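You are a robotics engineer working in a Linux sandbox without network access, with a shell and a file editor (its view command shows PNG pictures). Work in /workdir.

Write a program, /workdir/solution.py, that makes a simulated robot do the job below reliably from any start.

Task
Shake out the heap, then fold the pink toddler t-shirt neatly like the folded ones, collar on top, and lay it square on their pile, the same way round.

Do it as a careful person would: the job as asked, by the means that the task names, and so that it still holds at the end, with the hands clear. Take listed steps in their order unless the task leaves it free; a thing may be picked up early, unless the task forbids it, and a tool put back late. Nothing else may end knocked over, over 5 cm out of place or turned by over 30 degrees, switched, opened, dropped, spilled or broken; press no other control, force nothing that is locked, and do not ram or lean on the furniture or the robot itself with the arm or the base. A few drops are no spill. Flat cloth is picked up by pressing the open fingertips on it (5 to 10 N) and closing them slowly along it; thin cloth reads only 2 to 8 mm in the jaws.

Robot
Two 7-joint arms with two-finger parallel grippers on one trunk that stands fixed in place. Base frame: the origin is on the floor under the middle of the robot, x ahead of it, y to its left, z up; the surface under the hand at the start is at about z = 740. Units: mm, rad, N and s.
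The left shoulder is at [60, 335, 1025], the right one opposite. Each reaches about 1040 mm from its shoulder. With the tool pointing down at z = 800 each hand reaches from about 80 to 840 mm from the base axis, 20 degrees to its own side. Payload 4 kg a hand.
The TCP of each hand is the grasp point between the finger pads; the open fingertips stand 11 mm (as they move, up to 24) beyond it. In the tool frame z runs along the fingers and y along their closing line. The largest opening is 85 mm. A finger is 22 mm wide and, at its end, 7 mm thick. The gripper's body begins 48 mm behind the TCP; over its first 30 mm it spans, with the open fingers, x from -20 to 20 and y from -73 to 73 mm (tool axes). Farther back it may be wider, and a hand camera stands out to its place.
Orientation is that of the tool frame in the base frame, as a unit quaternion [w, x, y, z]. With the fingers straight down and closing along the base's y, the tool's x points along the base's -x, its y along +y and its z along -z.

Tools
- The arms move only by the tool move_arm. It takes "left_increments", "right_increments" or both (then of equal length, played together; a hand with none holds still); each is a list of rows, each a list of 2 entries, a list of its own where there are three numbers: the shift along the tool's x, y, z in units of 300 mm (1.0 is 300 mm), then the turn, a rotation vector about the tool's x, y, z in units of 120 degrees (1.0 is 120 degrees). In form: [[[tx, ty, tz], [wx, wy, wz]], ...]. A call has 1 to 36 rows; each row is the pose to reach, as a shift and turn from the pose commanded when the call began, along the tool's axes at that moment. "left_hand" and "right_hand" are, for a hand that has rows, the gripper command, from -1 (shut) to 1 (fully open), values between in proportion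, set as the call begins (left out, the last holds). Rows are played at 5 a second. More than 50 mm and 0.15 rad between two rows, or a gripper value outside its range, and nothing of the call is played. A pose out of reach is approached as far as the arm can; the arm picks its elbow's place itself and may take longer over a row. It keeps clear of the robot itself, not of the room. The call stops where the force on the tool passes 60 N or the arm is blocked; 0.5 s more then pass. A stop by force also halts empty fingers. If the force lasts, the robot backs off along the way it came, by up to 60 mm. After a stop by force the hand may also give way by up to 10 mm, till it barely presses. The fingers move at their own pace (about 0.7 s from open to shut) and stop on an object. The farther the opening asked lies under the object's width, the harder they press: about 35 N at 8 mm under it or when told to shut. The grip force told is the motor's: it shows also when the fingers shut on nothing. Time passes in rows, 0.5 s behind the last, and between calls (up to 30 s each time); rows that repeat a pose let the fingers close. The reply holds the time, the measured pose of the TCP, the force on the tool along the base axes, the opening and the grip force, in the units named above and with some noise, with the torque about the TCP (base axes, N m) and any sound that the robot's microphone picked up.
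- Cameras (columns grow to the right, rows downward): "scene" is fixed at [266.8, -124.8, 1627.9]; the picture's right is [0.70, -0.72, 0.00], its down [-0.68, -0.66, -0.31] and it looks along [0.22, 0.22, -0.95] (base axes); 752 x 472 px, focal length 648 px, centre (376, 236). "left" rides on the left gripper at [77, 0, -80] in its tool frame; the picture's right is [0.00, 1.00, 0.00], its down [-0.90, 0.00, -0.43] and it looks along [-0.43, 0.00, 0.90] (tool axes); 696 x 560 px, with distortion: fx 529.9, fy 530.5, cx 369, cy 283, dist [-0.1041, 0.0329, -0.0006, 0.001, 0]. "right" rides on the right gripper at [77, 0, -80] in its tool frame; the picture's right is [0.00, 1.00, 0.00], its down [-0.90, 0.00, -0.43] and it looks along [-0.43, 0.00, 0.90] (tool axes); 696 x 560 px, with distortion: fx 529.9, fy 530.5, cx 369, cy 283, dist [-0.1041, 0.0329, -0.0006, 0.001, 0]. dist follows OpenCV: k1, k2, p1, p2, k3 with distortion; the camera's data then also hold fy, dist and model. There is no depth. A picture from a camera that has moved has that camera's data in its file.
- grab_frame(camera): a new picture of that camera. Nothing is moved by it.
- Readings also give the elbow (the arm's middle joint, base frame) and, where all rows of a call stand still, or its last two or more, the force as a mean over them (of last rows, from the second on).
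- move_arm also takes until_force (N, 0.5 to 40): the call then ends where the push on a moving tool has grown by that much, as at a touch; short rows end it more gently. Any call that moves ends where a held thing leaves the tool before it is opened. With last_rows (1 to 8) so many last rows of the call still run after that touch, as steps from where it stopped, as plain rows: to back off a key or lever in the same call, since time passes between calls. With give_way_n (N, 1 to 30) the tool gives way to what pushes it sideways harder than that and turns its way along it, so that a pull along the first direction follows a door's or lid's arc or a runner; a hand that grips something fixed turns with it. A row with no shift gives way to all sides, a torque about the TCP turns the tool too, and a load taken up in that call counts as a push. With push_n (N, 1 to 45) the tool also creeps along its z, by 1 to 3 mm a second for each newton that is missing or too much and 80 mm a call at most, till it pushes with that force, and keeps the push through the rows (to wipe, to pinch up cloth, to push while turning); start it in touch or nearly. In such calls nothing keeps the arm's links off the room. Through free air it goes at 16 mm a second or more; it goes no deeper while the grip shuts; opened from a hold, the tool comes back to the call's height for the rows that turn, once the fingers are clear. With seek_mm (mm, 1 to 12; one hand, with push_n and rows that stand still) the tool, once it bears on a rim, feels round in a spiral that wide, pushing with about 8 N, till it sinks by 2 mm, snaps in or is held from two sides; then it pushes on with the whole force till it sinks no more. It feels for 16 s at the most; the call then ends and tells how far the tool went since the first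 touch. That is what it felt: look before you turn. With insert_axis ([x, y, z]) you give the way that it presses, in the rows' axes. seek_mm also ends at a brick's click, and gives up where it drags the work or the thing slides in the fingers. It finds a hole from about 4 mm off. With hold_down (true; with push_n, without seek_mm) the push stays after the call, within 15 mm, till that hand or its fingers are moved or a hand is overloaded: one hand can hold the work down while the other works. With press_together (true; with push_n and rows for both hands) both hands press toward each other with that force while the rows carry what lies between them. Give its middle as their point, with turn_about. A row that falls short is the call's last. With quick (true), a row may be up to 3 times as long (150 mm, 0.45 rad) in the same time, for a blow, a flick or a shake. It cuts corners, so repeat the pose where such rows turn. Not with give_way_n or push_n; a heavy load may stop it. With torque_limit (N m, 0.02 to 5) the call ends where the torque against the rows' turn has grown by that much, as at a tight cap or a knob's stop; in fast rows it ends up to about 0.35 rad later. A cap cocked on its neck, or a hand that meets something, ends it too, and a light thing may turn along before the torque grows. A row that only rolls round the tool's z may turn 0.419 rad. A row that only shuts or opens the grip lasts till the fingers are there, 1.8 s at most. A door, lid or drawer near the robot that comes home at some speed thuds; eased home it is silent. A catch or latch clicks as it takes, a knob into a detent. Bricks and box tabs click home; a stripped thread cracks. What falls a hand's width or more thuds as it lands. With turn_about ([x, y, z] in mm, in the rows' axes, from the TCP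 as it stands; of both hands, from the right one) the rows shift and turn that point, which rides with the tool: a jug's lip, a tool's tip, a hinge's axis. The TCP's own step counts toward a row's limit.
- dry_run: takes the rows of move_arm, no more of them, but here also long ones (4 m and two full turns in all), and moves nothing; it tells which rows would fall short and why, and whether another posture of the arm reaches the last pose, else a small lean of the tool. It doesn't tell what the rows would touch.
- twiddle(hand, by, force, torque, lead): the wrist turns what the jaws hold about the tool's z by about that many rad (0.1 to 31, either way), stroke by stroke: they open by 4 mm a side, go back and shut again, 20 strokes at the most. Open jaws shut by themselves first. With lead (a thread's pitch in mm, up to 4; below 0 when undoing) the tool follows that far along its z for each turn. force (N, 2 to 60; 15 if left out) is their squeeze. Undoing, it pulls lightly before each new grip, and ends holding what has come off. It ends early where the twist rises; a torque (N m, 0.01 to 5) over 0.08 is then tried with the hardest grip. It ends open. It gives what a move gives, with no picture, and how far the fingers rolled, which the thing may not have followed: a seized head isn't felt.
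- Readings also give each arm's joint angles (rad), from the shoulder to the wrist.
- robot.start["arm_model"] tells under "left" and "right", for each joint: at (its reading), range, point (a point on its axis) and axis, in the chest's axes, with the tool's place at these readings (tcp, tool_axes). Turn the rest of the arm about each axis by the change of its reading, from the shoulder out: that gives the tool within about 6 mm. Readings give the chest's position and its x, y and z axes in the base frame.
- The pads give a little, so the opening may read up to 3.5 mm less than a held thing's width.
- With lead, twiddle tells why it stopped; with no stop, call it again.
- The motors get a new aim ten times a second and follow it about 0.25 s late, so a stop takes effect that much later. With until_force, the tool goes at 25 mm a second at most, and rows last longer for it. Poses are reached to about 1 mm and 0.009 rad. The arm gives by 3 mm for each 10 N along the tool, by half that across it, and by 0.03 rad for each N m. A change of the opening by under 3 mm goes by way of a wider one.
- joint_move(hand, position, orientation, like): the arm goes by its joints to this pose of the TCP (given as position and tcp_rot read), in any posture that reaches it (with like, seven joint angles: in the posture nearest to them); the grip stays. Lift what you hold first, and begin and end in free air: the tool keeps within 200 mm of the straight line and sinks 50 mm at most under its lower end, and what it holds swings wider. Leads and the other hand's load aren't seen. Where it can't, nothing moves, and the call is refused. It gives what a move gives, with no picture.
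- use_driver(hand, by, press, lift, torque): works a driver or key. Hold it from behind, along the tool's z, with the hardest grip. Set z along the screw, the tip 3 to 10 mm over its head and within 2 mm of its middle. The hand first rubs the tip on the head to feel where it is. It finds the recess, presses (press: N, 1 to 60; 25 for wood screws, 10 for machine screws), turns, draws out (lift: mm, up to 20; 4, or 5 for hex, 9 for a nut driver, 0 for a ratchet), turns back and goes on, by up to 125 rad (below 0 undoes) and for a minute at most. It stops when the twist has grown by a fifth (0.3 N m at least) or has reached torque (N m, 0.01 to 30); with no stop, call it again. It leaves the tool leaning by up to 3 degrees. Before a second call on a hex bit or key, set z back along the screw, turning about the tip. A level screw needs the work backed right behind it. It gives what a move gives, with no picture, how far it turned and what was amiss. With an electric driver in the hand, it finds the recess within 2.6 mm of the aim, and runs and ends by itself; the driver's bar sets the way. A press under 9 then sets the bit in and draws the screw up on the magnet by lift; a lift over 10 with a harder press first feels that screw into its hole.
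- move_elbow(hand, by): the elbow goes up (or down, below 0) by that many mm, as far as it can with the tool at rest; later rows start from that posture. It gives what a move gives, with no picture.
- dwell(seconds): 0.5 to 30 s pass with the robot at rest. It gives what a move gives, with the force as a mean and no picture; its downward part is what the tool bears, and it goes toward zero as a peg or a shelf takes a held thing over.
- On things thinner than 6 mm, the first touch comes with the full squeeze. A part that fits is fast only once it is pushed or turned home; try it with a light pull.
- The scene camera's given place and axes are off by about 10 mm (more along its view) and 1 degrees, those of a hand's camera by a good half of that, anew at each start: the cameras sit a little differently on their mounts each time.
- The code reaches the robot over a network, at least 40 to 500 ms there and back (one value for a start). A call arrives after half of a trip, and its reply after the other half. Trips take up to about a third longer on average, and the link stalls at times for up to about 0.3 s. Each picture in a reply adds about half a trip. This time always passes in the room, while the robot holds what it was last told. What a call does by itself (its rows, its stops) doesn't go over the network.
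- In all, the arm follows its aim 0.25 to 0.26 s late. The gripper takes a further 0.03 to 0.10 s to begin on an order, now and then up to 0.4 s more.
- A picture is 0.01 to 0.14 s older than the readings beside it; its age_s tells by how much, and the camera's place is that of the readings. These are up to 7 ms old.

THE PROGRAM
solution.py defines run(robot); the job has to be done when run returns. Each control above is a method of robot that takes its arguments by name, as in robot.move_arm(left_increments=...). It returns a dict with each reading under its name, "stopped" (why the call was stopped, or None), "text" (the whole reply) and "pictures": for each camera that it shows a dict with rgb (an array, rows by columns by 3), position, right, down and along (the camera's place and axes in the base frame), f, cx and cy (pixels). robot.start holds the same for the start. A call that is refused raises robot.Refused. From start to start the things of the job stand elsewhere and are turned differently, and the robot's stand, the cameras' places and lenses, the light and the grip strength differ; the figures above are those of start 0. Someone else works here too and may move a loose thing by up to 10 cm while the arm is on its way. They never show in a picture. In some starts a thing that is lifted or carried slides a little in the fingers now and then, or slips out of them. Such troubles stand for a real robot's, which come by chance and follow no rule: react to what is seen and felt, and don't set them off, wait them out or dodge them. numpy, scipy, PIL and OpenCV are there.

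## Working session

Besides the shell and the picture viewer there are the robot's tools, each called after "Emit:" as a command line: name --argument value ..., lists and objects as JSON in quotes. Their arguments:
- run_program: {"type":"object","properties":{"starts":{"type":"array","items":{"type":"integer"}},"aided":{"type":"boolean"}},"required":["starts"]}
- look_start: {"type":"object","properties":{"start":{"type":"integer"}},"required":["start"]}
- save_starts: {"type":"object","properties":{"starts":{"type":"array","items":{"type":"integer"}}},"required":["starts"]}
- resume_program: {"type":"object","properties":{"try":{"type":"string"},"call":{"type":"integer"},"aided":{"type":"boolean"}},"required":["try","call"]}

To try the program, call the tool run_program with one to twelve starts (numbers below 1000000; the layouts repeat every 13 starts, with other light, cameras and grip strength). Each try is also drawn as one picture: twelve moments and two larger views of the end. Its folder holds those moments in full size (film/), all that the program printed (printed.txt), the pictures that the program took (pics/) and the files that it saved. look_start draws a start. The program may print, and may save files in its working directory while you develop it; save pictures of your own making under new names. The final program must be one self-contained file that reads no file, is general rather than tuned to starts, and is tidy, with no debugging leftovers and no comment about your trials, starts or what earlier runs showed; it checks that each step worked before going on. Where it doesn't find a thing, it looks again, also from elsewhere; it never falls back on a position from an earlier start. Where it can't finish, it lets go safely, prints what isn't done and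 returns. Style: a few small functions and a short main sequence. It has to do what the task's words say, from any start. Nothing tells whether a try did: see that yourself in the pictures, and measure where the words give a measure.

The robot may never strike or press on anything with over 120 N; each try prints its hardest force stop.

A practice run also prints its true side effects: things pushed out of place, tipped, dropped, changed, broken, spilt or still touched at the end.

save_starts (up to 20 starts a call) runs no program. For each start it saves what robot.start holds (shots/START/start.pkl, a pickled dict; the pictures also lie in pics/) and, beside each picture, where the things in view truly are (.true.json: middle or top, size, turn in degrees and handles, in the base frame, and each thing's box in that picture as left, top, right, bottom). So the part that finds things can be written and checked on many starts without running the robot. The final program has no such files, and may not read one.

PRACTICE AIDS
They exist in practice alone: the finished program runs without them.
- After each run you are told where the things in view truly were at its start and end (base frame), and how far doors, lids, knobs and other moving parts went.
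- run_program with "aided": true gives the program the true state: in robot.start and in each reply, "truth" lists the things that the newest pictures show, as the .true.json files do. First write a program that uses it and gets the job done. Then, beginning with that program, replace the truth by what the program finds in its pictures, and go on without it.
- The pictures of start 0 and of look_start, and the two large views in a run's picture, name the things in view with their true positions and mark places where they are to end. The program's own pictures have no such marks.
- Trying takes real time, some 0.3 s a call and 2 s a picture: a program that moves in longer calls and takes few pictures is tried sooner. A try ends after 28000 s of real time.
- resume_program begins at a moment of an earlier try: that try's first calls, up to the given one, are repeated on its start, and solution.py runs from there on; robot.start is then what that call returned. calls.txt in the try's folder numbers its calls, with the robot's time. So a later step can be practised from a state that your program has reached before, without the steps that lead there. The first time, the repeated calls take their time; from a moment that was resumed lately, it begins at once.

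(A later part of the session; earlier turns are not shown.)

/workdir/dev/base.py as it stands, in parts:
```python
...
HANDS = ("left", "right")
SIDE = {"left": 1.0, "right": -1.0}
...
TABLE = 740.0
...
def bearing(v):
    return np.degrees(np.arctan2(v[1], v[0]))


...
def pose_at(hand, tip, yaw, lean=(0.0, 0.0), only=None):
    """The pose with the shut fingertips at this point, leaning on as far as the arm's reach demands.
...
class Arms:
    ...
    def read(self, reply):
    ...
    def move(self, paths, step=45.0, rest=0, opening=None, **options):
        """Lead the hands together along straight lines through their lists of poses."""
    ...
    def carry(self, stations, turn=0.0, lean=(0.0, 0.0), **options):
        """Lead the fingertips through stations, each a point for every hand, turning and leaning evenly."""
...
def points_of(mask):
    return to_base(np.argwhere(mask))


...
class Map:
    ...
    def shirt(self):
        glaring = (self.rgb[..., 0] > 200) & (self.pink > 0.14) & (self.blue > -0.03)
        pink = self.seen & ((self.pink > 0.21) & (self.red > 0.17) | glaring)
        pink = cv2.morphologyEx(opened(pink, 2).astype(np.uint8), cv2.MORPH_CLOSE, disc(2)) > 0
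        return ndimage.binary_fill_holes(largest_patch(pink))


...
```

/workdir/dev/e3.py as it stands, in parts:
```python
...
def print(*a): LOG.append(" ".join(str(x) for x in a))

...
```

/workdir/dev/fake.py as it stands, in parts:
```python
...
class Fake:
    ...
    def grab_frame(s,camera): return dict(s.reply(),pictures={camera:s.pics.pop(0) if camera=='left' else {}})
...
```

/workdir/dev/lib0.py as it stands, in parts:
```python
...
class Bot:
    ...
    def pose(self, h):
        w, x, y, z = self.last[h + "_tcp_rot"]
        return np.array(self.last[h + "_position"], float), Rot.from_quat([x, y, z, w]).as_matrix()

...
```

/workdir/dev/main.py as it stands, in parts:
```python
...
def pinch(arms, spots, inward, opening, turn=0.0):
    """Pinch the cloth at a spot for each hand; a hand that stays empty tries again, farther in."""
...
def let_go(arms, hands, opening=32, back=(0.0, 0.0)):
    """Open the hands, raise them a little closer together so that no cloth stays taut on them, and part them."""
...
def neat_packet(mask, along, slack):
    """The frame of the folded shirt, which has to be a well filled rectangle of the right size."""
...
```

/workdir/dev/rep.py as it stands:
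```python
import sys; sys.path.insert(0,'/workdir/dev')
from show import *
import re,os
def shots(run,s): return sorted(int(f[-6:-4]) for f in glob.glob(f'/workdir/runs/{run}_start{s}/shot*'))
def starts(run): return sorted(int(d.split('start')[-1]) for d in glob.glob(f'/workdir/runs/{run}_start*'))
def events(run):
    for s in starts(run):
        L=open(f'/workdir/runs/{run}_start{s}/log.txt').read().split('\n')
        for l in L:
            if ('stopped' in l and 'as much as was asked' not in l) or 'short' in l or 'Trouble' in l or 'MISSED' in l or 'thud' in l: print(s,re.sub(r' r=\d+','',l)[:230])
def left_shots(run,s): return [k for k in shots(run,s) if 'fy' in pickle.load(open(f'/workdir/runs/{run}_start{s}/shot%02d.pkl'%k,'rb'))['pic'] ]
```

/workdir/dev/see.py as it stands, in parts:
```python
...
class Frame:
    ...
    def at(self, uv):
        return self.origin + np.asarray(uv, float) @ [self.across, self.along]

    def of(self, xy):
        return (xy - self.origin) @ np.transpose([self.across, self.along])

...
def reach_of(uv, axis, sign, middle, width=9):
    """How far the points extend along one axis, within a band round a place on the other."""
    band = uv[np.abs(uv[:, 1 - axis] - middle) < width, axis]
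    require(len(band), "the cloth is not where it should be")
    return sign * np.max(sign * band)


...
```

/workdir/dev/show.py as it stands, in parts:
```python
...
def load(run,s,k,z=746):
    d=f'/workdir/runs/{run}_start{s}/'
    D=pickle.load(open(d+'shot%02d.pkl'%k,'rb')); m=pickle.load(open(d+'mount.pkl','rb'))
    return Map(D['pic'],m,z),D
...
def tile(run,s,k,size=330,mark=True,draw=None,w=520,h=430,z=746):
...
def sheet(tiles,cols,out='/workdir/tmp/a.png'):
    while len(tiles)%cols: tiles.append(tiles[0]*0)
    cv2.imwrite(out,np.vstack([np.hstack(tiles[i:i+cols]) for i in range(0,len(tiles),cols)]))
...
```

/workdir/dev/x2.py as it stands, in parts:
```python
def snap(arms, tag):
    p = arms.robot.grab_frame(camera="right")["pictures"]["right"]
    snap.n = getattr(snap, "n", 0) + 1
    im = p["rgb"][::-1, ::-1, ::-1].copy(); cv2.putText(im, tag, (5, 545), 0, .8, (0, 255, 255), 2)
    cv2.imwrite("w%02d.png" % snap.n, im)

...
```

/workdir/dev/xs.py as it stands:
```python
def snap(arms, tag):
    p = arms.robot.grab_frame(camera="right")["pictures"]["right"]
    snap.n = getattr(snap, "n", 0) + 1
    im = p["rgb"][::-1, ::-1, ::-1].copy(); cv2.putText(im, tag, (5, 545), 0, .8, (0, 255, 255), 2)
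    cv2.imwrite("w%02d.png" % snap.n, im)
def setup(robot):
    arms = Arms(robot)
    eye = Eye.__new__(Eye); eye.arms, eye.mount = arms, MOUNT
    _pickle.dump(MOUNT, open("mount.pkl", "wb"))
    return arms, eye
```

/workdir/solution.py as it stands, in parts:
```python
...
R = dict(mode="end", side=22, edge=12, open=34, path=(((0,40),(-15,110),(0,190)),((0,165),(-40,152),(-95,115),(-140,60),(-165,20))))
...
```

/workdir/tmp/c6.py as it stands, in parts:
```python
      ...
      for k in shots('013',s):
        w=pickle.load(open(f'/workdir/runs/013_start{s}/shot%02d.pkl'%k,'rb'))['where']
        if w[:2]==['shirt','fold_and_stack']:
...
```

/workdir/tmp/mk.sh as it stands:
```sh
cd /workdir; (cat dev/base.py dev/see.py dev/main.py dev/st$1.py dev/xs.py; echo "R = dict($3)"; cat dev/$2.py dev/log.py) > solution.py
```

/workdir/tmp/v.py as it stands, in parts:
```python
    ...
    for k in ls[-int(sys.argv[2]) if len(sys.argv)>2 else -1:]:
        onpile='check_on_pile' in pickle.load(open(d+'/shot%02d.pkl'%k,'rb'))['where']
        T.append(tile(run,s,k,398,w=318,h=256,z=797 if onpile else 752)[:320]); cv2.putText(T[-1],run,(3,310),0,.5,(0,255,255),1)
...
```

View /workdir/tmp/a.png

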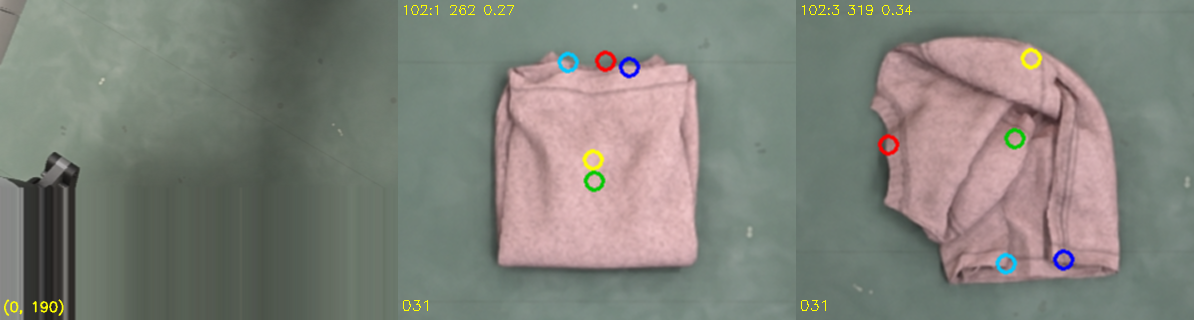

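```bash
cd /workdir; cat > dev/x9.py <<'E'
def main(robot):
    global lean_apart, grip_poses
    arms, eye = setup(robot)
    _, mask = eye.shirt(TABLE + 12)
    packet = neat_packet(mask, (1, 0), 3)
    uv = packet.of(points_of(mask))
    spots, inward = {}, {}
    for hand in HANDS:
        if R["mode"] == "end":
            u = reach_of(uv, 0, SIDE[hand], 50) - SIDE[hand] * R["side"]
            spots[hand], inward[hand] = packet.at([u, reach_of(uv, 1, 1, u, 4) - R["edge"]]), -packet.along
        else:
            u = reach_of(uv, 0, SIDE[hand], 50) - SIDE[hand] * R["edge"]
            spots[hand], inward[hand] = packet.at([u, reach_of(uv, 1, 1, u, 4) - R["side"]]), -SIDE[hand] * packet.across
    if R["mode"] == "side":
        lean_apart = lambda tips: {h: np.array([0, -SIDE[h] * 12.0]) for h in tips}
        grip_poses = lambda spots, inward, turn: {h: pose_at(h, np.r_[spots[h], TABLE], SIDE[h] * 180 + bearing(packet.along), (0, -SIDE[h] * 12), packet.along) for h in HANDS}
    pinch(arms, spots, inward, R["open"])
    st = lambda way, z: {h: np.r_[spots[h] + way * packet.along, TABLE + z] for h in HANDS}
    for part in R["path"]:
        arms.carry([st(*p) for p in part], step=R.get("step", 20))
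    let_go(arms, HANDS, 30, R.get("back", 0) * packet.along)
    _, mask = eye.shirt(TABLE + 12)
    neat_packet(mask, (1, 0), 9)
run = main
E
bash tmp/mk.sh 102 x9 'mode="end", side=24, edge=20, open=48, path=(((0,40),(-15,110),(0,185),(0,160),(-40,147),(-95,110),(-135,60),(-160,22)),)'
```

```text
(no output)
```

Emit:
resume_program --try "029_start102" --call 127 --aided true

```text
start 102: the program ran to its end; ended at 297 s after 11 calls; force stops 0; side effects: none; picture: runs/032_start102/film.png
truly, at the start (base frame, mm): pink toddler t-shirt middle [510.0, -29.0, 761.0], its own corners (two of the hem, then the upper outer ends) [[507.0, 56.0, 743.0], [435.0, 25.0, 743.0], [431.0, -50.0, 741.0], [588.0, -10.0, 741.0]], the middle of its top edge [474.0, -67.0, 741.0], 25% lying open; folded toddler t-shirt middle [569.0, 343.0, 776.0], turned -63.0 degrees; folded toddler t-shirt middle [574.0, 354.0, 756.0], turned -66.0 degrees; shirt board middle [572.0, 349.0, 743.0], turned -64.0 degrees
truly, at the end (base frame, mm): pink toddler t-shirt middle [610.0, -66.0, 757.0], its own corners (two of the hem, then the upper outer ends) [[581.0, -89.0, 767.0], [579.0, -36.0, 776.0], [636.0, -67.0, 758.0], [619.0, -56.0, 744.0]], the middle of its top edge [566.0, -84.0, 783.0], 24% lying open
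```

```bash
cd /workdir; bash tmp/mk.sh 102 x9 'mode="side", side=24, edge=12, open=34, path=(((0,40),(-15,110),(0,180),(0,155),(-40,142),(-95,105),(-130,60),(-155,22)),)'
```

```text
(no output)
```

Emit:
resume_program --try "029_start102" --call 127 --aided true

```text
start 102: the program ran to its end; ended at 298 s after 12 calls; force stops 0; side effects: none; picture: runs/033_start102/film.png
truly, at the start (base frame, mm): pink toddler t-shirt middle [510.0, -29.0, 761.0], its own corners (two of the hem, then the upper outer ends) [[507.0, 56.0, 743.0], [435.0, 25.0, 743.0], [431.0, -50.0, 741.0], [588.0, -10.0, 741.0]], the middle of its top edge [474.0, -67.0, 741.0], 25% lying open; folded toddler t-shirt middle [569.0, 343.0, 776.0], turned -63.0 degrees; folded toddler t-shirt middle [574.0, 354.0, 756.0], turned -66.0 degrees; shirt board middle [572.0, 349.0, 743.0], turned -64.0 degrees
truly, at the end (base frame, mm): pink toddler t-shirt middle [540.0, -69.0, 762.0], its own corners (two of the hem, then the upper outer ends) [[578.0, -92.0, 751.0], [589.0, -42.0, 759.0], [537.0, -72.0, 755.0], [512.0, -51.0, 761.0]], the middle of its top edge [586.0, -77.0, 743.0], 17% lying open
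```

```bash
cd /workdir; python3 tmp/v.py 2 1
```

```text
032 mode="end", side=24, edge=20, open=48, path=(((0,40),(-15,110),(0,185),(0,160),(-40,147),(-95,110),(-135,60),(-160,22)),)
   shot01 [[740, -96, 4], [744, -47, 6], [649, -68, 8], [666, -67, 28], [745, -77, 2]] gap 49 26 top 38
   packet [665. -70.] -1 [164. 173.] 0.92
   pinch {'left': [720.0, -12.0, 764.0, 269.0, 5.0, -8.0], 'right': [726.0, -128.0, 764.0, -271.0, 0.0, 5.0]} 54
   shot02 [[581, -89, 27], [579, -36, 36], [636, -67, 18], [619, -56, 4], [566, -84, 43]] gap 54 25 top 56
   packet [600. -70.] 3 [170. 149.] 0.9
033 mode="side", side=24, edge=12, open=34, path=(((0,40),(-15,110),(0,180),(0,155),(-40,142),(-95,105),(-130,60),(-155,22)),)
   shot01 [[740, -96, 4], [744, -47, 6], [649, -68, 8], [666, -67, 28], [745, -77, 2]] gap 49 26 top 38
   packet [665. -70.] -1 [164. 173.] 0.92
   pinch {'left': [716.0, 2.0, 763.0, 179.0, 1.0, -12.0], 'right': [718.0, -143.0, 763.0, -181.0, 0.0, 12.0]} 37
   shot02 [[578, -92, 11], [589, -42, 19], [537, -72, 15], [512, -51, 21], [586, -77, 3]] gap 52 33 top 59
   packet [540. -70.] -2 [164. 115.] 0.87
```

View /workdir/tmp/a.png

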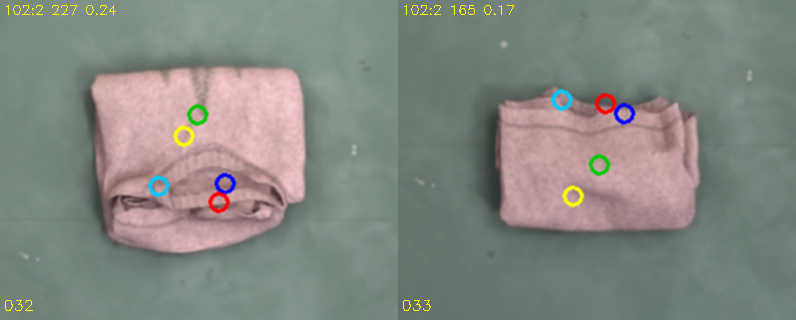

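```bash
cd /workdir; bash tmp/mk.sh 102 x9 'mode="end", side=24, edge=20, open=48, path=(((0,35),(0,90),(-30,135),(-100,155),(-170,140),(-230,100),(-280,50),(-305,22)),)'
```

```text
(no output)
```

Emit:
resume_program --try "029_start102" --call 127 --aided true

```text
start 102: the program ran to its end; ended at 297 s after 11 calls; force stops 0; side effects: none; picture: runs/034_start102/film.png
truly, at the start (base frame, mm): pink toddler t-shirt middle [510.0, -29.0, 761.0], its own corners (two of the hem, then the upper outer ends) [[507.0, 56.0, 743.0], [435.0, 25.0, 743.0], [431.0, -50.0, 741.0], [588.0, -10.0, 741.0]], the middle of its top edge [474.0, -67.0, 741.0], 25% lying open; folded toddler t-shirt middle [569.0, 343.0, 776.0], turned -63.0 degrees; folded toddler t-shirt middle [574.0, 354.0, 756.0], turned -66.0 degrees; shirt board middle [572.0, 349.0, 743.0], turned -64.0 degrees
truly, at the end (base frame, mm): pink toddler t-shirt middle [473.0, -63.0, 757.0], its own corners (two of the hem, then the upper outer ends) [[430.0, -93.0, 764.0], [437.0, -32.0, 757.0], [490.0, -62.0, 759.0], [488.0, -56.0, 744.0]], the middle of its top edge [426.0, -72.0, 769.0], 25% lying open
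```

```bash
cd /workdir; bash tmp/mk.sh 102 x9 'mode="side", side=24, edge=12, open=34, path=(((0,35),(0,90),(-30,135),(-100,150),(-170,135),(-230,100),(-280,50),(-300,22)),)'
```

```text
(no output)
```

Emit:
resume_program --try "029_start102" --call 127 --aided true

```text
start 102: the program ran to its end; ended at 299 s after 12 calls; force stops 0; side effects: none; picture: runs/035_start102/film.png
truly, at the start (base frame, mm): pink toddler t-shirt middle [510.0, -29.0, 761.0], its own corners (two of the hem, then the upper outer ends) [[507.0, 56.0, 743.0], [435.0, 25.0, 743.0], [431.0, -50.0, 741.0], [588.0, -10.0, 741.0]], the middle of its top edge [474.0, -67.0, 741.0], 25% lying open; folded toddler t-shirt middle [569.0, 343.0, 776.0], turned -63.0 degrees; folded toddler t-shirt middle [574.0, 354.0, 756.0], turned -66.0 degrees; shirt board middle [572.0, 349.0, 743.0], turned -64.0 degrees
truly, at the end (base frame, mm): pink toddler t-shirt middle [400.0, -69.0, 762.0], its own corners (two of the hem, then the upper outer ends) [[439.0, -93.0, 758.0], [446.0, -43.0, 767.0], [398.0, -71.0, 755.0], [370.0, -52.0, 755.0]], the middle of its top edge [446.0, -76.0, 752.0], 17% lying open
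```

```bash
cd /workdir; python3 tmp/v.py 2 1
```

```text
034 mode="end", side=24, edge=20, open=48, path=(((0,35),(0,90),(-30,135),(-100,155),(-170,140),(-230,100),(-280,50),(-305,22)),)
   shot01 [[740, -96, 4], [744, -47, 6], [649, -68, 8], [666, -67, 28], [745, -77, 2]] gap 49 26 top 38
   packet [665. -70.] -1 [164. 173.] 0.92
   pinch {'left': [720.0, -12.0, 764.0, 269.0, 5.0, -8.0], 'right': [726.0, -128.0, 764.0, -271.0, 0.0, 5.0]} 54
   shot02 [[430, -93, 24], [437, -32, 17], [490, -62, 19], [488, -56, 4], [426, -72, 29]] gap 62 16 top 47
   packet [461. -68.] 6 [170. 154.] 0.93
035 mode="side", side=24, edge=12, open=34, path=(((0,35),(0,90),(-30,135),(-100,150),(-170,135),(-230,100),(-280,50),(-300,22)),)
   shot01 [[740, -96, 4], [744, -47, 6], [649, -68, 8], [666, -67, 28], [745, -77, 2]] gap 49 26 top 38
   packet [666. -70.] 0 [164. 173.] 0.92
   pinch {'left': [716.0, 3.0, 763.0, 180.0, 1.0, -12.0], 'right': [718.0, -143.0, 763.0, -180.0, 0.0, 12.0]} 38
   shot02 [[439, -93, 18], [446, -43, 27], [398, -71, 15], [370, -52, 15], [446, -76, 12]] gap 51 34 top 58
   packet [397. -70.] 0 [163. 114.] 0.88
```

View /workdir/tmp/a.png

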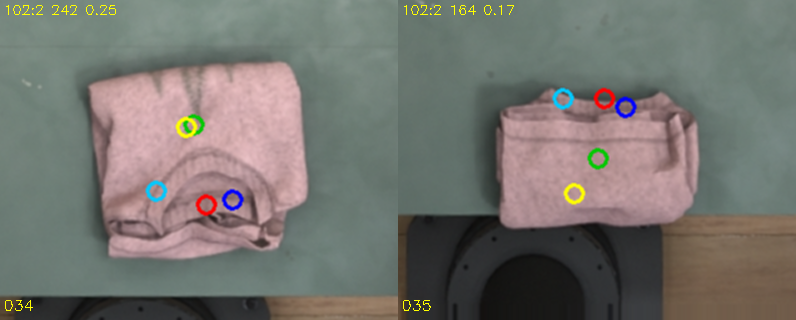

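```bash
cd /workdir; python3 - <<'E'
s=open('dev/x9.py').read()
a=s.index("    for part in R[\"path\"]:"); b=s.index("    let_go(")
s=s[:a]+'''    for part in R["path"]:
        paths = {h: [pose_at(h, st(way, z)[h], arms.pose[h][3], lean_apart(st(way, z))[h] + lean * packet.along) for way, z, lean in part] for h in HANDS}
        arms.move(paths, step=R.get("step", 20))
        if part is not R["path"][-1]:
            p = robot.grab_frame(camera="left")["pictures"]["left"]; snap.n = getattr(snap, "n", 0) + 1
            p = robot.grab_frame(camera="scene")["pictures"]["scene"]; cv2.imwrite("w%02d.png" % snap.n, p["rgb"][:, :, ::-1])
'''+s[b:]
open('dev/x9.py','w').write(s)
E
bash tmp/mk.sh 102 x9 'mode="end", side=24, edge=20, open=48, path=(((0,35,0),(-20,110,10),(-10,200,35)),((-10,170,35),(-60,130,35),(-130,75,25),(-190,22,10)))'
```

```text
(no output)
```

Emit:
resume_program --try "029_start102" --call 127 --aided true

```text
start 102: the program ran to its end; ended at 302 s after 14 calls; force stops 0; side effects: none; picture: runs/036_start102/film.png
truly, at the start (base frame, mm): pink toddler t-shirt middle [510.0, -29.0, 761.0], its own corners (two of the hem, then the upper outer ends) [[507.0, 56.0, 743.0], [435.0, 25.0, 743.0], [431.0, -50.0, 741.0], [588.0, -10.0, 741.0]], the middle of its top edge [474.0, -67.0, 741.0], 25% lying open; folded toddler t-shirt middle [569.0, 343.0, 776.0], turned -63.0 degrees; folded toddler t-shirt middle [574.0, 354.0, 756.0], turned -66.0 degrees; shirt board middle [572.0, 349.0, 743.0], turned -64.0 degrees
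truly, at the end (base frame, mm): pink toddler t-shirt middle [593.0, -66.0, 755.0], its own corners (two of the hem, then the upper outer ends) [[514.0, -87.0, 759.0], [519.0, -30.0, 772.0], [616.0, -65.0, 762.0], [624.0, -60.0, 745.0]], the middle of its top edge [528.0, -71.0, 754.0], 29% lying open
```

```bash
cd /workdir; python3 tmp/v.py 1 1
```

```text
036 mode="end", side=24, edge=20, open=48, path=(((0,35,0),(-20,110,10),(-10,200,35)),((-10,170,35),(-60,130,35),(-130,75,25),(-190,22,10)))
   shot01 [[740, -96, 4], [744, -47, 6], [649, -68, 8], [666, -67, 28], [745, -77, 2]] gap 49 26 top 38
   packet [665. -70.] -1 [164. 173.] 0.92
   pinch {'left': [720.0, -11.0, 764.0, 269.0, 5.0, -8.0], 'right': [726.0, -128.0, 764.0, -271.0, 0.0, 5.0]} 55
   shot02 [[726, -104, 202], [734, -26, 204], [730, -64, 117], [707, -66, 133], [751, -75, 207]] gap 78 28 top 221
   shot03 [[726, -104, 202], [734, -26, 203], [725, -64, 116], [703, -67, 133], [752, -75, 205]] gap 78 28 top 219
   shot04 [[514, -87, 19], [519, -30, 32], [616, -65, 22], [624, -60, 5], [528, -71, 14]] gap 59 19 top 39
   packet [572. -68.] 3 [169. 178.] 0.91
```

View /workdir/tmp/a.png

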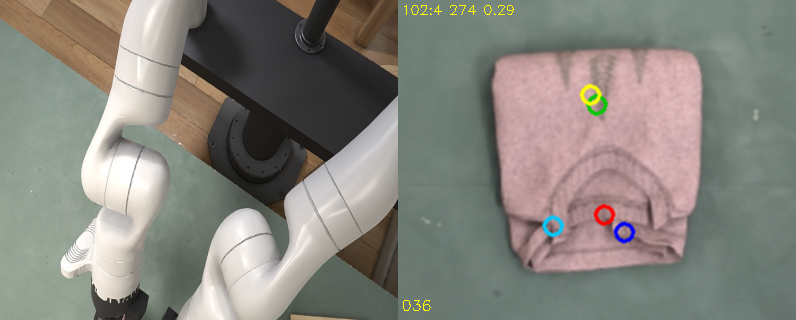

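```bash
cd /workdir; for r in 014 015 016 017 018 019; do echo == $r; awk '/^def main/,/^run = main/' runs/${r}_start1029/solution.py | head -12 | cut -c1-170; grep -E "^packet|^final|PRINT|MISS" runs/${r}_start1029/log.txt | cut -c1-150; done; grep -l "collar" dev/x*.py dev/e*.py; ls runs | head -40 | tr '\n' ' '
```

```text
== 014
def main(robot):
    arms = Arms(robot)
    eye = Eye.__new__(Eye); eye.arms, eye.mount = arms, MOUNT
    _pickle.dump(MOUNT, open("mount.pkl", "wb"))
    pile, packet, u, v = PILE, PACKET, U, V
    turn = wrap(bearing(pile.along) - bearing(packet.along)) + 180
    pinch(arms, {"left": packet.at([u, v + 10])}, {"left": packet.along}, 30, turn)
    arms.move({"right": [np.array([620, -350, 900, -270, 0, 35.0])]}, opening=85, step=90, quick=True)
    snap(arms, "pinched")
    roll = (0, 30), (-120, 50), (-100, 110), (-30, 150), (40, 150), (110, 115), (170, 60)
    for way, z in roll:
        arms.carry([{"left": np.r_[packet.at([u, v + way]), TABLE + z]}], step=20)
packet [639. 362.] 29 [181. 182.] 0.77
final [-3. 12.] -3 1264
== 015
def main(robot):
    arms = Arms(robot)
    eye = Eye.__new__(Eye); eye.arms, eye.mount = arms, MOUNT
    _pickle.dump(MOUNT, open("mount.pkl", "wb"))
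    pile, packet, u, v = PILE, PACKET, U, V
    turn = wrap(bearing(pile.along) - bearing(packet.along)) + 180
    pinch(arms, {"left": packet.at([u, v + 10])}, {"left": packet.along}, 30, turn)
    arms.move({"right": [np.array([620, -380, 950, -270, 0, 50.0])]}, opening=85, step=90, quick=True)
    arms.carry([{"left": np.r_[packet.at([u, v + way]), TABLE + z]} for way, z in ((0, 30), (-20, 100), (30, 170), (90, 215), (100, 270))], step=25)
    snap(arms, "lifted")
    start = np.r_[pile.at([0, 125]), PILE_TOP + 225]
    here = arms.tip("left")
packet [638. 362.] 35 [149. 182.] 0.84
final [-3. 11.] 4 324
== 016
def main(robot):
    arms, eye = setup(robot)
    pile, packet, u, v = PILE, PACKET, U, V
    turn = wrap(bearing(pile.along) - bearing(packet.along)) + 180
    pinch(arms, {"left": packet.at([u, v + 10])}, {"left": packet.along}, 30, turn)
    roll = (0, 30), (-120, 50), (-100, 110), (-30, 150), (40, 150), (110, 115), (170, 60)
    arms.carry([{"left": np.r_[packet.at([u, v + way]), TABLE + z]} for way, z in roll], step=20)
    along = packet.along
    radius, trail = 70, 95
    pivot = pile.at([-radius, 195])
    here = np.r_[arms.tip("left")[:2], TABLE + 60]
    way = pivot - (here[:2] - trail * along)
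packet [636. 359.] 36 [179. 177.] 0.86
final [-4.  7.] 5 944
== 017
def main(robot):
    arms, eye = setup(robot)
    pile, packet, u, v = PILE, PACKET, U, V
    pinch(arms, {"left": packet.at([u, v + 10])}, {"left": packet.along}, 30, 180)
    radius, trail = 55, 105
    pivot = packet.at([u, v + 10 + trail - 60]) + [0, -radius]
    arms.carry([{"left": np.r_[packet.at([u, v + 10 - 60]), TABLE + 35]}], step=25)
    arms.carry([{"left": np.r_[pivot + radius * heading(a - 90) + trail * heading(a), TABLE + 35]} for a in np.linspace(180, 360, 11)[1:]], 180, step=30)
    arms.carry([{"left": np.r_[pivot + [trail + 20, -radius], TABLE + 20]}], step=30)
    let_go(arms, ["left"], 30)
    _, mask = eye.shirt(TABLE + 12)
    packet = neat_packet(mask, (-1, 0), 3)
packet [ 705. -191.] 178 [158. 174.] 0.94
MISSED ['left']
MISSED ['left']
packet [633. 368.] 36 [215. 192.] 0.78
final [ 5. 10.] 5 990
== 018
def main(robot):
    arms, eye = setup(robot)
    pile, packet, u, v = PILE, PACKET, U, V
    turn = wrap(bearing(pile.along) - bearing(packet.along)) + 180
    pinch(arms, {"left": packet.at([u, v + 10])}, {"left": packet.along}, 30, turn)
    arms.move({"right": [np.array([640, -380, 950, -270, 0, 35.0])]}, opening=85, step=90, quick=True)
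    roll = (0, 30), (-120, 50), (-100, 110), (-30, 150), (40, 140), (110, 95), (170, 35)
    arms.carry([{"left": np.r_[packet.at([u, v + way]), TABLE + z]} for way, z in roll], step=20)
    snap(arms, "rolled")
    along = packet.along
    radius, trail = 70, 105
    pivot = pile.at([-radius, 195])
packet [632. 357.] 36 [185. 173.] 0.84
final [-4.  3.] 4 912
== 019
def main(robot):
    arms, eye = setup(robot)
    pile, packet, u, v = PILE, PACKET, U, V
    turn = wrap(bearing(pile.along) - bearing(packet.along)) + 180
    pinch(arms, {"left": packet.at([u, v + 10])}, {"left": packet.along}, 30, turn)
    arms.move({"right": [np.array([640, -380, 950, -270, 0, 35.0])]}, opening=85, step=90, quick=True)
    roll = (0, 30), (-120, 50), (-100, 110), (-30, 155), (40, 163), (110, 135), (165, 90), (200, 60)
    arms.carry([{"left": np.r_[packet.at([u, v + way]), TABLE + z]} for way, z in roll], step=20)
    snap(arms, "rolled")
    along = packet.along
    radius, trail = 70, 95
    pivot = pile.at([-radius, 195])
packet [630. 366.] 30 [183. 184.] 0.83
final [5. 6.] -1 1037
dev/e2.py
dev/e7.py
002_start3 003_start3 004_start3 004_start6 004_start9 005_start0 005_start1 005_start10 005_start4 005_start7 005_start8 006_start0 006_start1 006_start10 006_start11 006_start2 006_start3 006_start4 006_start5 006_start6 006_start7 006_start8 006_start9 007_start0 007_start1 007_start10 007_start11 007_start2 007_start3 007_start4 007_start5 007_start6 007_start7 007_start8 007_start9 008_start0 008_start1 008_start10 008_start11 008_start2 
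```

```bash
cd /workdir; grep -n -i "collar" dev/e2.py dev/e7.py | head; cat dev/e2.py; python3 - <<'E'
import sys; sys.path.insert(0,'/workdir/dev')
from rep import *
T=[]
for s in starts('013'):
    ks=[k for k in shots('013',s) if 'check_on_pile' in pickle.load(open(f'/workdir/runs/013_start{s}/shot%02d.pkl'%k,'rb'))['where']]
    for k in ks: T.append(tile('013',s,k,300,mark=True,w=320,h=300,z=797))
for r in ('020','021','022','023','024','025','026','027'):
    T.append(tile(r,1029,shots(r,1029)[-1],300,w=320,h=300,z=752)); cv2.putText(T[-1],r,(3,270),0,.5,(0,255,255),1)
sheet(T,5)
E
```

```text
dev/e2.py:9:    elif abs(c[0] - 528) < 1:    # collar
dev/e7.py:216:    end = 1 if V["way"] == "collar" else -1
dev/e7.py:245:    end = 1 if V["way"] == "collar" else -1
dev/e7.py:275:    V.update(sweep=[30, 0][k // 3 % 2], open=24, shoulder=[115, 125][k % 2], way=["collar", "flip", "hang"][k % 3], arch=[0.8, 0.4][k // 6], skew=20 * (k % 3 == 2 or k in (7, 10)))

def run(robot):
    b = Bot(robot)
    sh = pink(robot.start)
    c = np.array(sh["centre"])
    oc = np.array(sh["own_corners"])
    if abs(c[0] - 500) < 1:      # sleeve
        g = oc[3]; d = oc[3] - np.array([560, -60, 741])
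    elif abs(c[0] - 528) < 1:    # collar
        g = np.array(sh["neck"]); d = g - c
    else:
        g = oc[1]; d = g - c
    d[2] = 0; d /= np.linalg.norm(d)
    g = g - 15 * d
    yaw = np.degrees(np.arctan2(d[1], d[0])) % 180
    print("grasp", g, yaw)
    RR = Rz(-20) @ Rx(95) @ down(-90)
    b.go(right=[([520, -350, 1080], down(-90)), ([480, -430, 1130], RR)], left=[([g[0], g[1], 950], down(yaw))], tag="over")
    b.grab("left")
    pinch(b, {"left": (g[0], g[1], yaw)})
    b.grab("left")
    b.go(left=[([g[0], g[1], 950], None), ([620, 0, 1300], Rx(-70) @ down(90))], tag="lift", step=48)
    b.grab("right")
    shake(b, ["left"], [0, 0, -110], 3)
    b.grab("right")
    b.go(left=[([560, -220, 1230], Rx(-55) @ down(90)), ([560, -40, 960], Rx(-20) @ down(90)), ([560, 180, 810], down(90))],
         right=[([500, -480, 1150], Rx(50) @ down(-90))], tag="lay", step=48)
    b.grab("scene")
    b.go(right=[([500, -300, 1200], Ry(-25) @ down(-179)), ([500, -130, 1230], Ry(-25) @ down(-179))], tag="look", step=48)
    b.grab("right")
    print(b.last["text"])
```

View /workdir/tmp/a.png

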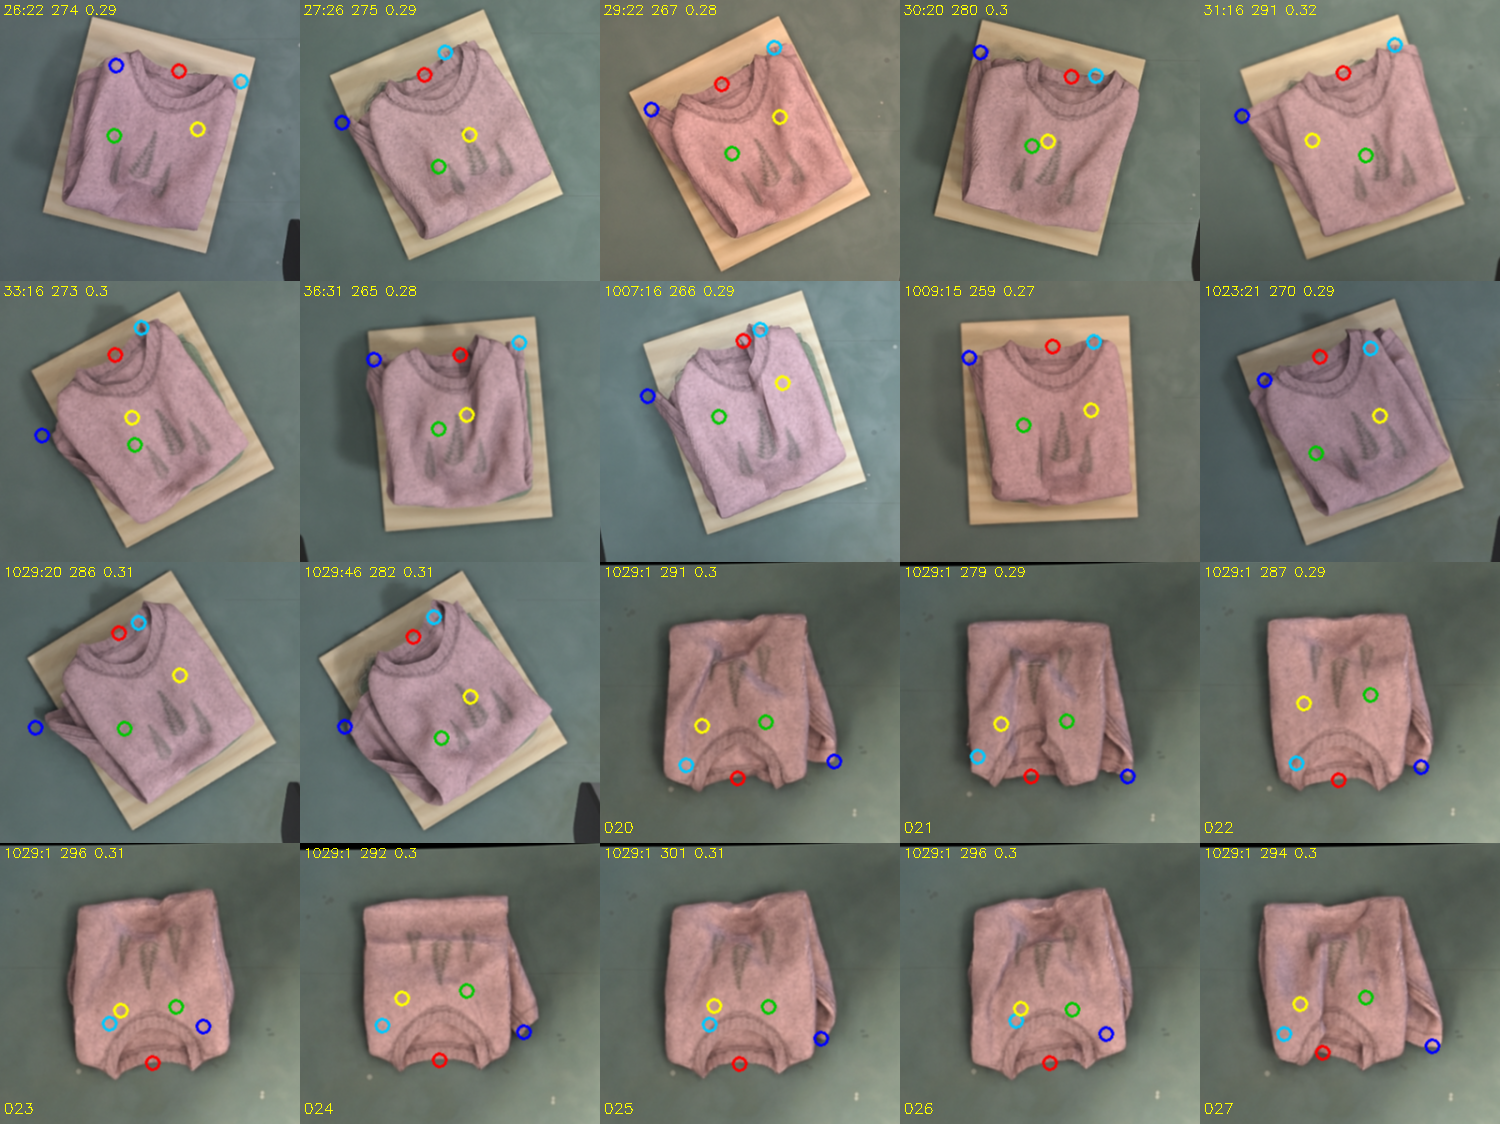

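```bash
cd /workdir; sed -n 205,324p dev/e7.py; grep -l "'way': 'collar'" runs/0*/log.txt runs/0*/printed.txt 2>/dev/null
```

```text
    hem = np.array([reach_of(uv, 0, 1, v, 3) - 7, v])
    sleeve = uv[uv[:, 1] > 160]
    sleeve = sleeve[np.argmax(sleeve @ [1, 0.3])] - [13, 0]
    log("side fold", side, hem, sleeve, line)
    grips = {"left": sleeve, "right": hem} if side > 0 else {"right": sleeve, "left": hem}
    line += V["open"] / 2 - 6
    return fold(arms, {h: frame.at(g * [side, 1]) for h, g in grips.items()}, {h: frame.at([side * (2 * line - g[0]), g[1] - V["skew"] * (g[1] > 100)]) for h, g in grips.items()}, frame.across)


def half_fold(arms, frame, mask):
    uv = frame.of(points_of(mask))
    end = 1 if V["way"] == "collar" else -1
    line = uv[:, 1].max() - 172 + end * (V["open"] / 2 - 3)
    spots, goals = {}, {}
    for h in HANDS:
        u = reach_of(uv, 0, SIDE[h], 280 if end > 0 else 40) - SIDE[h] * 19
        v = reach_of(uv, 1, end, u, 4) - end * (12 if end > 0 else 8)
        spots[h], goals[h] = frame.at([u, v]), frame.at([u, 2 * line - v])
    return fold(arms, spots, goals, frame.along, 24, V["arch"] if end > 0 else 0.8)


def tow(arms, pile, yaw_offset):
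    tip = arms.tip("left")[:2]
    pivot = pile.at([-95, 130])
    way = pivot - (tip - [95, 0])
    first, last = bearing(way) - np.degrees(np.arcsin(95 / np.linalg.norm(way))), bearing(pile.along) + 180

    def lead(angle, z):
        return {"left": np.r_[pivot + 95 * heading(angle - 90) + 95 * heading(angle), TABLE + z]}

    there = lead(first, 60)["left"]
    here = np.r_[tip, TABLE + 60]
    arms.carry([{"left": here + (there - here) * 0.3}], first + yaw_offset - arms.pose["left"][3], step=25)
    arms.carry([{"left": there}], step=25)
    arms.carry([lead(a, np.interp(last - a, [20, 90], [115, 60])) for a in np.linspace(first, last, 11)[1:]], last - first, step=25)
    arms.carry([{"left": np.r_[pile.at([0, s]), PILE_TOP + z]} for s, z in ((-30, 35), (-68, 14))], step=15)


def transfer(arms, frame, mask, pile):
    uv = frame.of(points_of(mask))
    end = 1 if V["way"] == "collar" else -1
    v = reach_of(uv, 1, end, 0, 30)
    u = (reach_of(uv, 0, 1, v - 30 * end) + reach_of(uv, 0, -1, v - 30 * end)) / 2
    turn = wrap(bearing(pile.along) - bearing(frame.along)) + (-180 if V["way"] == "hang" else 180)
    edge, opening = (18, 40) if V["way"] == "hang" else (10, 30)
    if not pinch(arms, {"left": frame.at([u, v - end * edge])}, {"left": frame.along}, turn, opening):
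        return
    if V["way"] == "hang":
        arms.carry([{"left": np.r_[frame.at([u, v + dv]), TABLE + z]} for dv, z in ((15, 60), (70, 150), (100, 260))], step=25)
        start = np.r_[pile.at([0, 130]), PILE_TOP + 215]
        arms.carry([{"left": arms.tip("left") + (start - arms.tip("left")) * part} for part in (0.25, 0.5, 0.75, 1)], turn, step=25)
        arms.carry([{"left": np.r_[pile.at([0, s]), PILE_TOP + z]} for s, z in ((130, 150), (100, 135), (45, 85), (-15, 30), (-52, 14))], step=15)
    else:
        offset = arms.pose["left"][3] - bearing(frame.along)
        if V["way"] == "flip":
            arms.carry([{"left": np.r_[frame.at([u, v + dv]), TABLE + z]} for dv, z in ((0, 30), (-120, 50), (-100, 110), (-30, 150), (40, 150), (110, 115), (170, 60))], step=20)
        tow(arms, pile, offset)
    let_go(arms, ["left"], 30)
    arms.move({"left": [arms.shifted("left", *(-25 * pile.along), 25)]}, step=15)


def variant(robot):
    table = {628: 0, 625: 1, 627: 2, 537: 3, 651: 4, 552: 5, 660: 6, 598: 7, 522: 8, 524: 9, 544: 10, 570: 11}
    x = max((t for t in robot.start["truth"] if "folded" in t["name"]), key=lambda t: t["centre"][2])["centre"][0] if any("folded" in t["name"] for t in robot.start["truth"]) else 0
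    return table.get(int(x), int(robot.start["left_position"][0]) % 12)


def run(robot):
    arms = Arms(robot)
    k = variant(robot)
    V.update(sweep=[30, 0][k // 3 % 2], open=24, shoulder=[115, 125][k % 2], way=["collar", "flip", "hang"][k % 3], arch=[0.8, 0.4][k // 6], skew=20 * (k % 3 == 2 or k in (7, 10)))
    log("variant", k, V)
    mount, pictures = survey(arms)
    board = find_board(Map(pictures[2], mount, TABLE + 5))[0]
    mask = Map(pictures[-1], mount, TABLE + 6).shirt()
    hang_by_one(arms, mask, tips(mask, 35)[0])
    last = "one"
    for _ in range(8):
        view = look(arms, mount, (556, -140 if last == "hem" else MIDDLE))
        mask = view.shirt()
        hem = find_hem(view, mask)
        frame, share = fit_shirt(mask, hem[0]) if hem else (None, 0)
        front = print_area(view, mask) > 300
        log("area", mask.sum() / 100, "hem", hem and np.round(hem[0].origin).tolist(), "share", share, "front", front)
        c = outline(mask)
        if share > 0.8 and abs(bearing(frame.along)) < 20 and mask.sum() > 84000 and not front:
            break
        if share > 0.8 and abs(bearing(frame.along) - 90) < 30 and handy(frame.at([115, 300]), frame.at([-115, 300])):
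            hang_by_shoulders(arms, mask, frame, front)
            last = "shoulders"
            continue
        if hem and handy(hem[0].at([hem[1], 0]), hem[0].at([-hem[1], 0])):
            hang_by_hem(arms, mask, *hem)
            last = "hem"
            continue
        if last == "two":
            far = c[np.argmax(c[:, 0])]
            pairs = [(far, c[np.argmax(c @ [-0.5, s])]) for s in (1, -1)]
        else:
            pairs = list(permutations(tips(mask, 35), 2))
        pairs = [p for p in pairs if handy(*p)]
        if pairs:
            hang_by_tips(arms, mask, max(pairs, key=lambda p: np.linalg.norm(p[0] - p[1])))
            last = "two"
        else:
            hang_by_one(arms, mask, tips(mask, 35)[0])
            last = "one"
    else:
        return
    side_fold(arms, frame, 1, mask, 80)
    mask = look(arms, mount).shirt()
    frame, share = fit_shirt(mask, frame, (-1,))
    side_fold(arms, frame, -1, mask, 160 - reach_of(frame.of(points_of(mask)), 0, 1, 160, 60))
    half_fold(arms, frame, look(arms, mount).shirt())
    mask = look(arms, mount, (556, MIDDLE), z=TABLE + 12).shirt()
    look(arms, mount, board.origin, 1150)
    pile = find_pile(LAST[0], mount)
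    log("pile", pile.origin, bearing(pile.along))
    transfer(arms, frame, mask, pile)
    look(arms, mount, board.origin, 1150)
runs/009_start0/log.txt
runs/009_start3/log.txt
runs/009_start6/log.txt
runs/009_start9/log.txt
runs/010_start13/log.txt
runs/010_start14/log.txt
runs/010_start15/log.txt
runs/010_start17/log.txt
runs/010_start18/log.txt
runs/010_start19/log.txt
runs/010_start22/log.txt
runs/010_start24/log.txt
```

```bash
cd /workdir; grep -h "^variant" runs/009_start{0,3,6,9}/log.txt runs/010_start{13,14,15,17,18,19,22,24}/log.txt | cut -c1-140; ls runs/009_start0 | head -30 | tr '\n' ' '; python3 - <<'E'
import sys; sys.path.insert(0,'/workdir/dev')
from rep import *
T=[]
for r,ss in (('009',(0,3,6,9)),('010',(13,14,15,17,18,19,22,24))):
  for s in ss:
    try:
        ks=shots(r,s)
        for k in ks[-4:-2]: T.append(tile(r,s,k,260,mark=True,w=400,h=400,z=750))
    except Exception as e: print(r,s,e)
sheet(T,6)
E
```

```text
variant 0 {'sweep': 30, 'open': 24, 'shoulder': 115, 'way': 'collar', 'arch': 0.8, 'skew': 0}
variant 3 {'sweep': 0, 'open': 24, 'shoulder': 125, 'way': 'collar', 'arch': 0.8, 'skew': 0}
variant 6 {'sweep': 30, 'open': 24, 'shoulder': 115, 'way': 'collar', 'arch': 0.4, 'skew': 0}
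variant 9 {'sweep': 0, 'open': 24, 'shoulder': 125, 'way': 'collar', 'arch': 0.4, 'skew': 0}
variant {'way': 'collar'}
variant {'way': 'collar'}
variant {'way': 'collar'}
variant {'way': 'collar'}
variant {'way': 'collar'}
variant {'way': 'collar'}
variant {'way': 'collar'}
variant {'way': 'collar'}
calls.txt film.png log.txt mount.pkl printed.txt shot01.pkl shot02.pkl shot03.pkl shot04.pkl shot05.pkl shot06.pkl shot07.pkl shot08.pkl shot09.pkl shot10.pkl shot11.pkl shot12.pkl shot13.pkl shot14.pkl solution.py 
```

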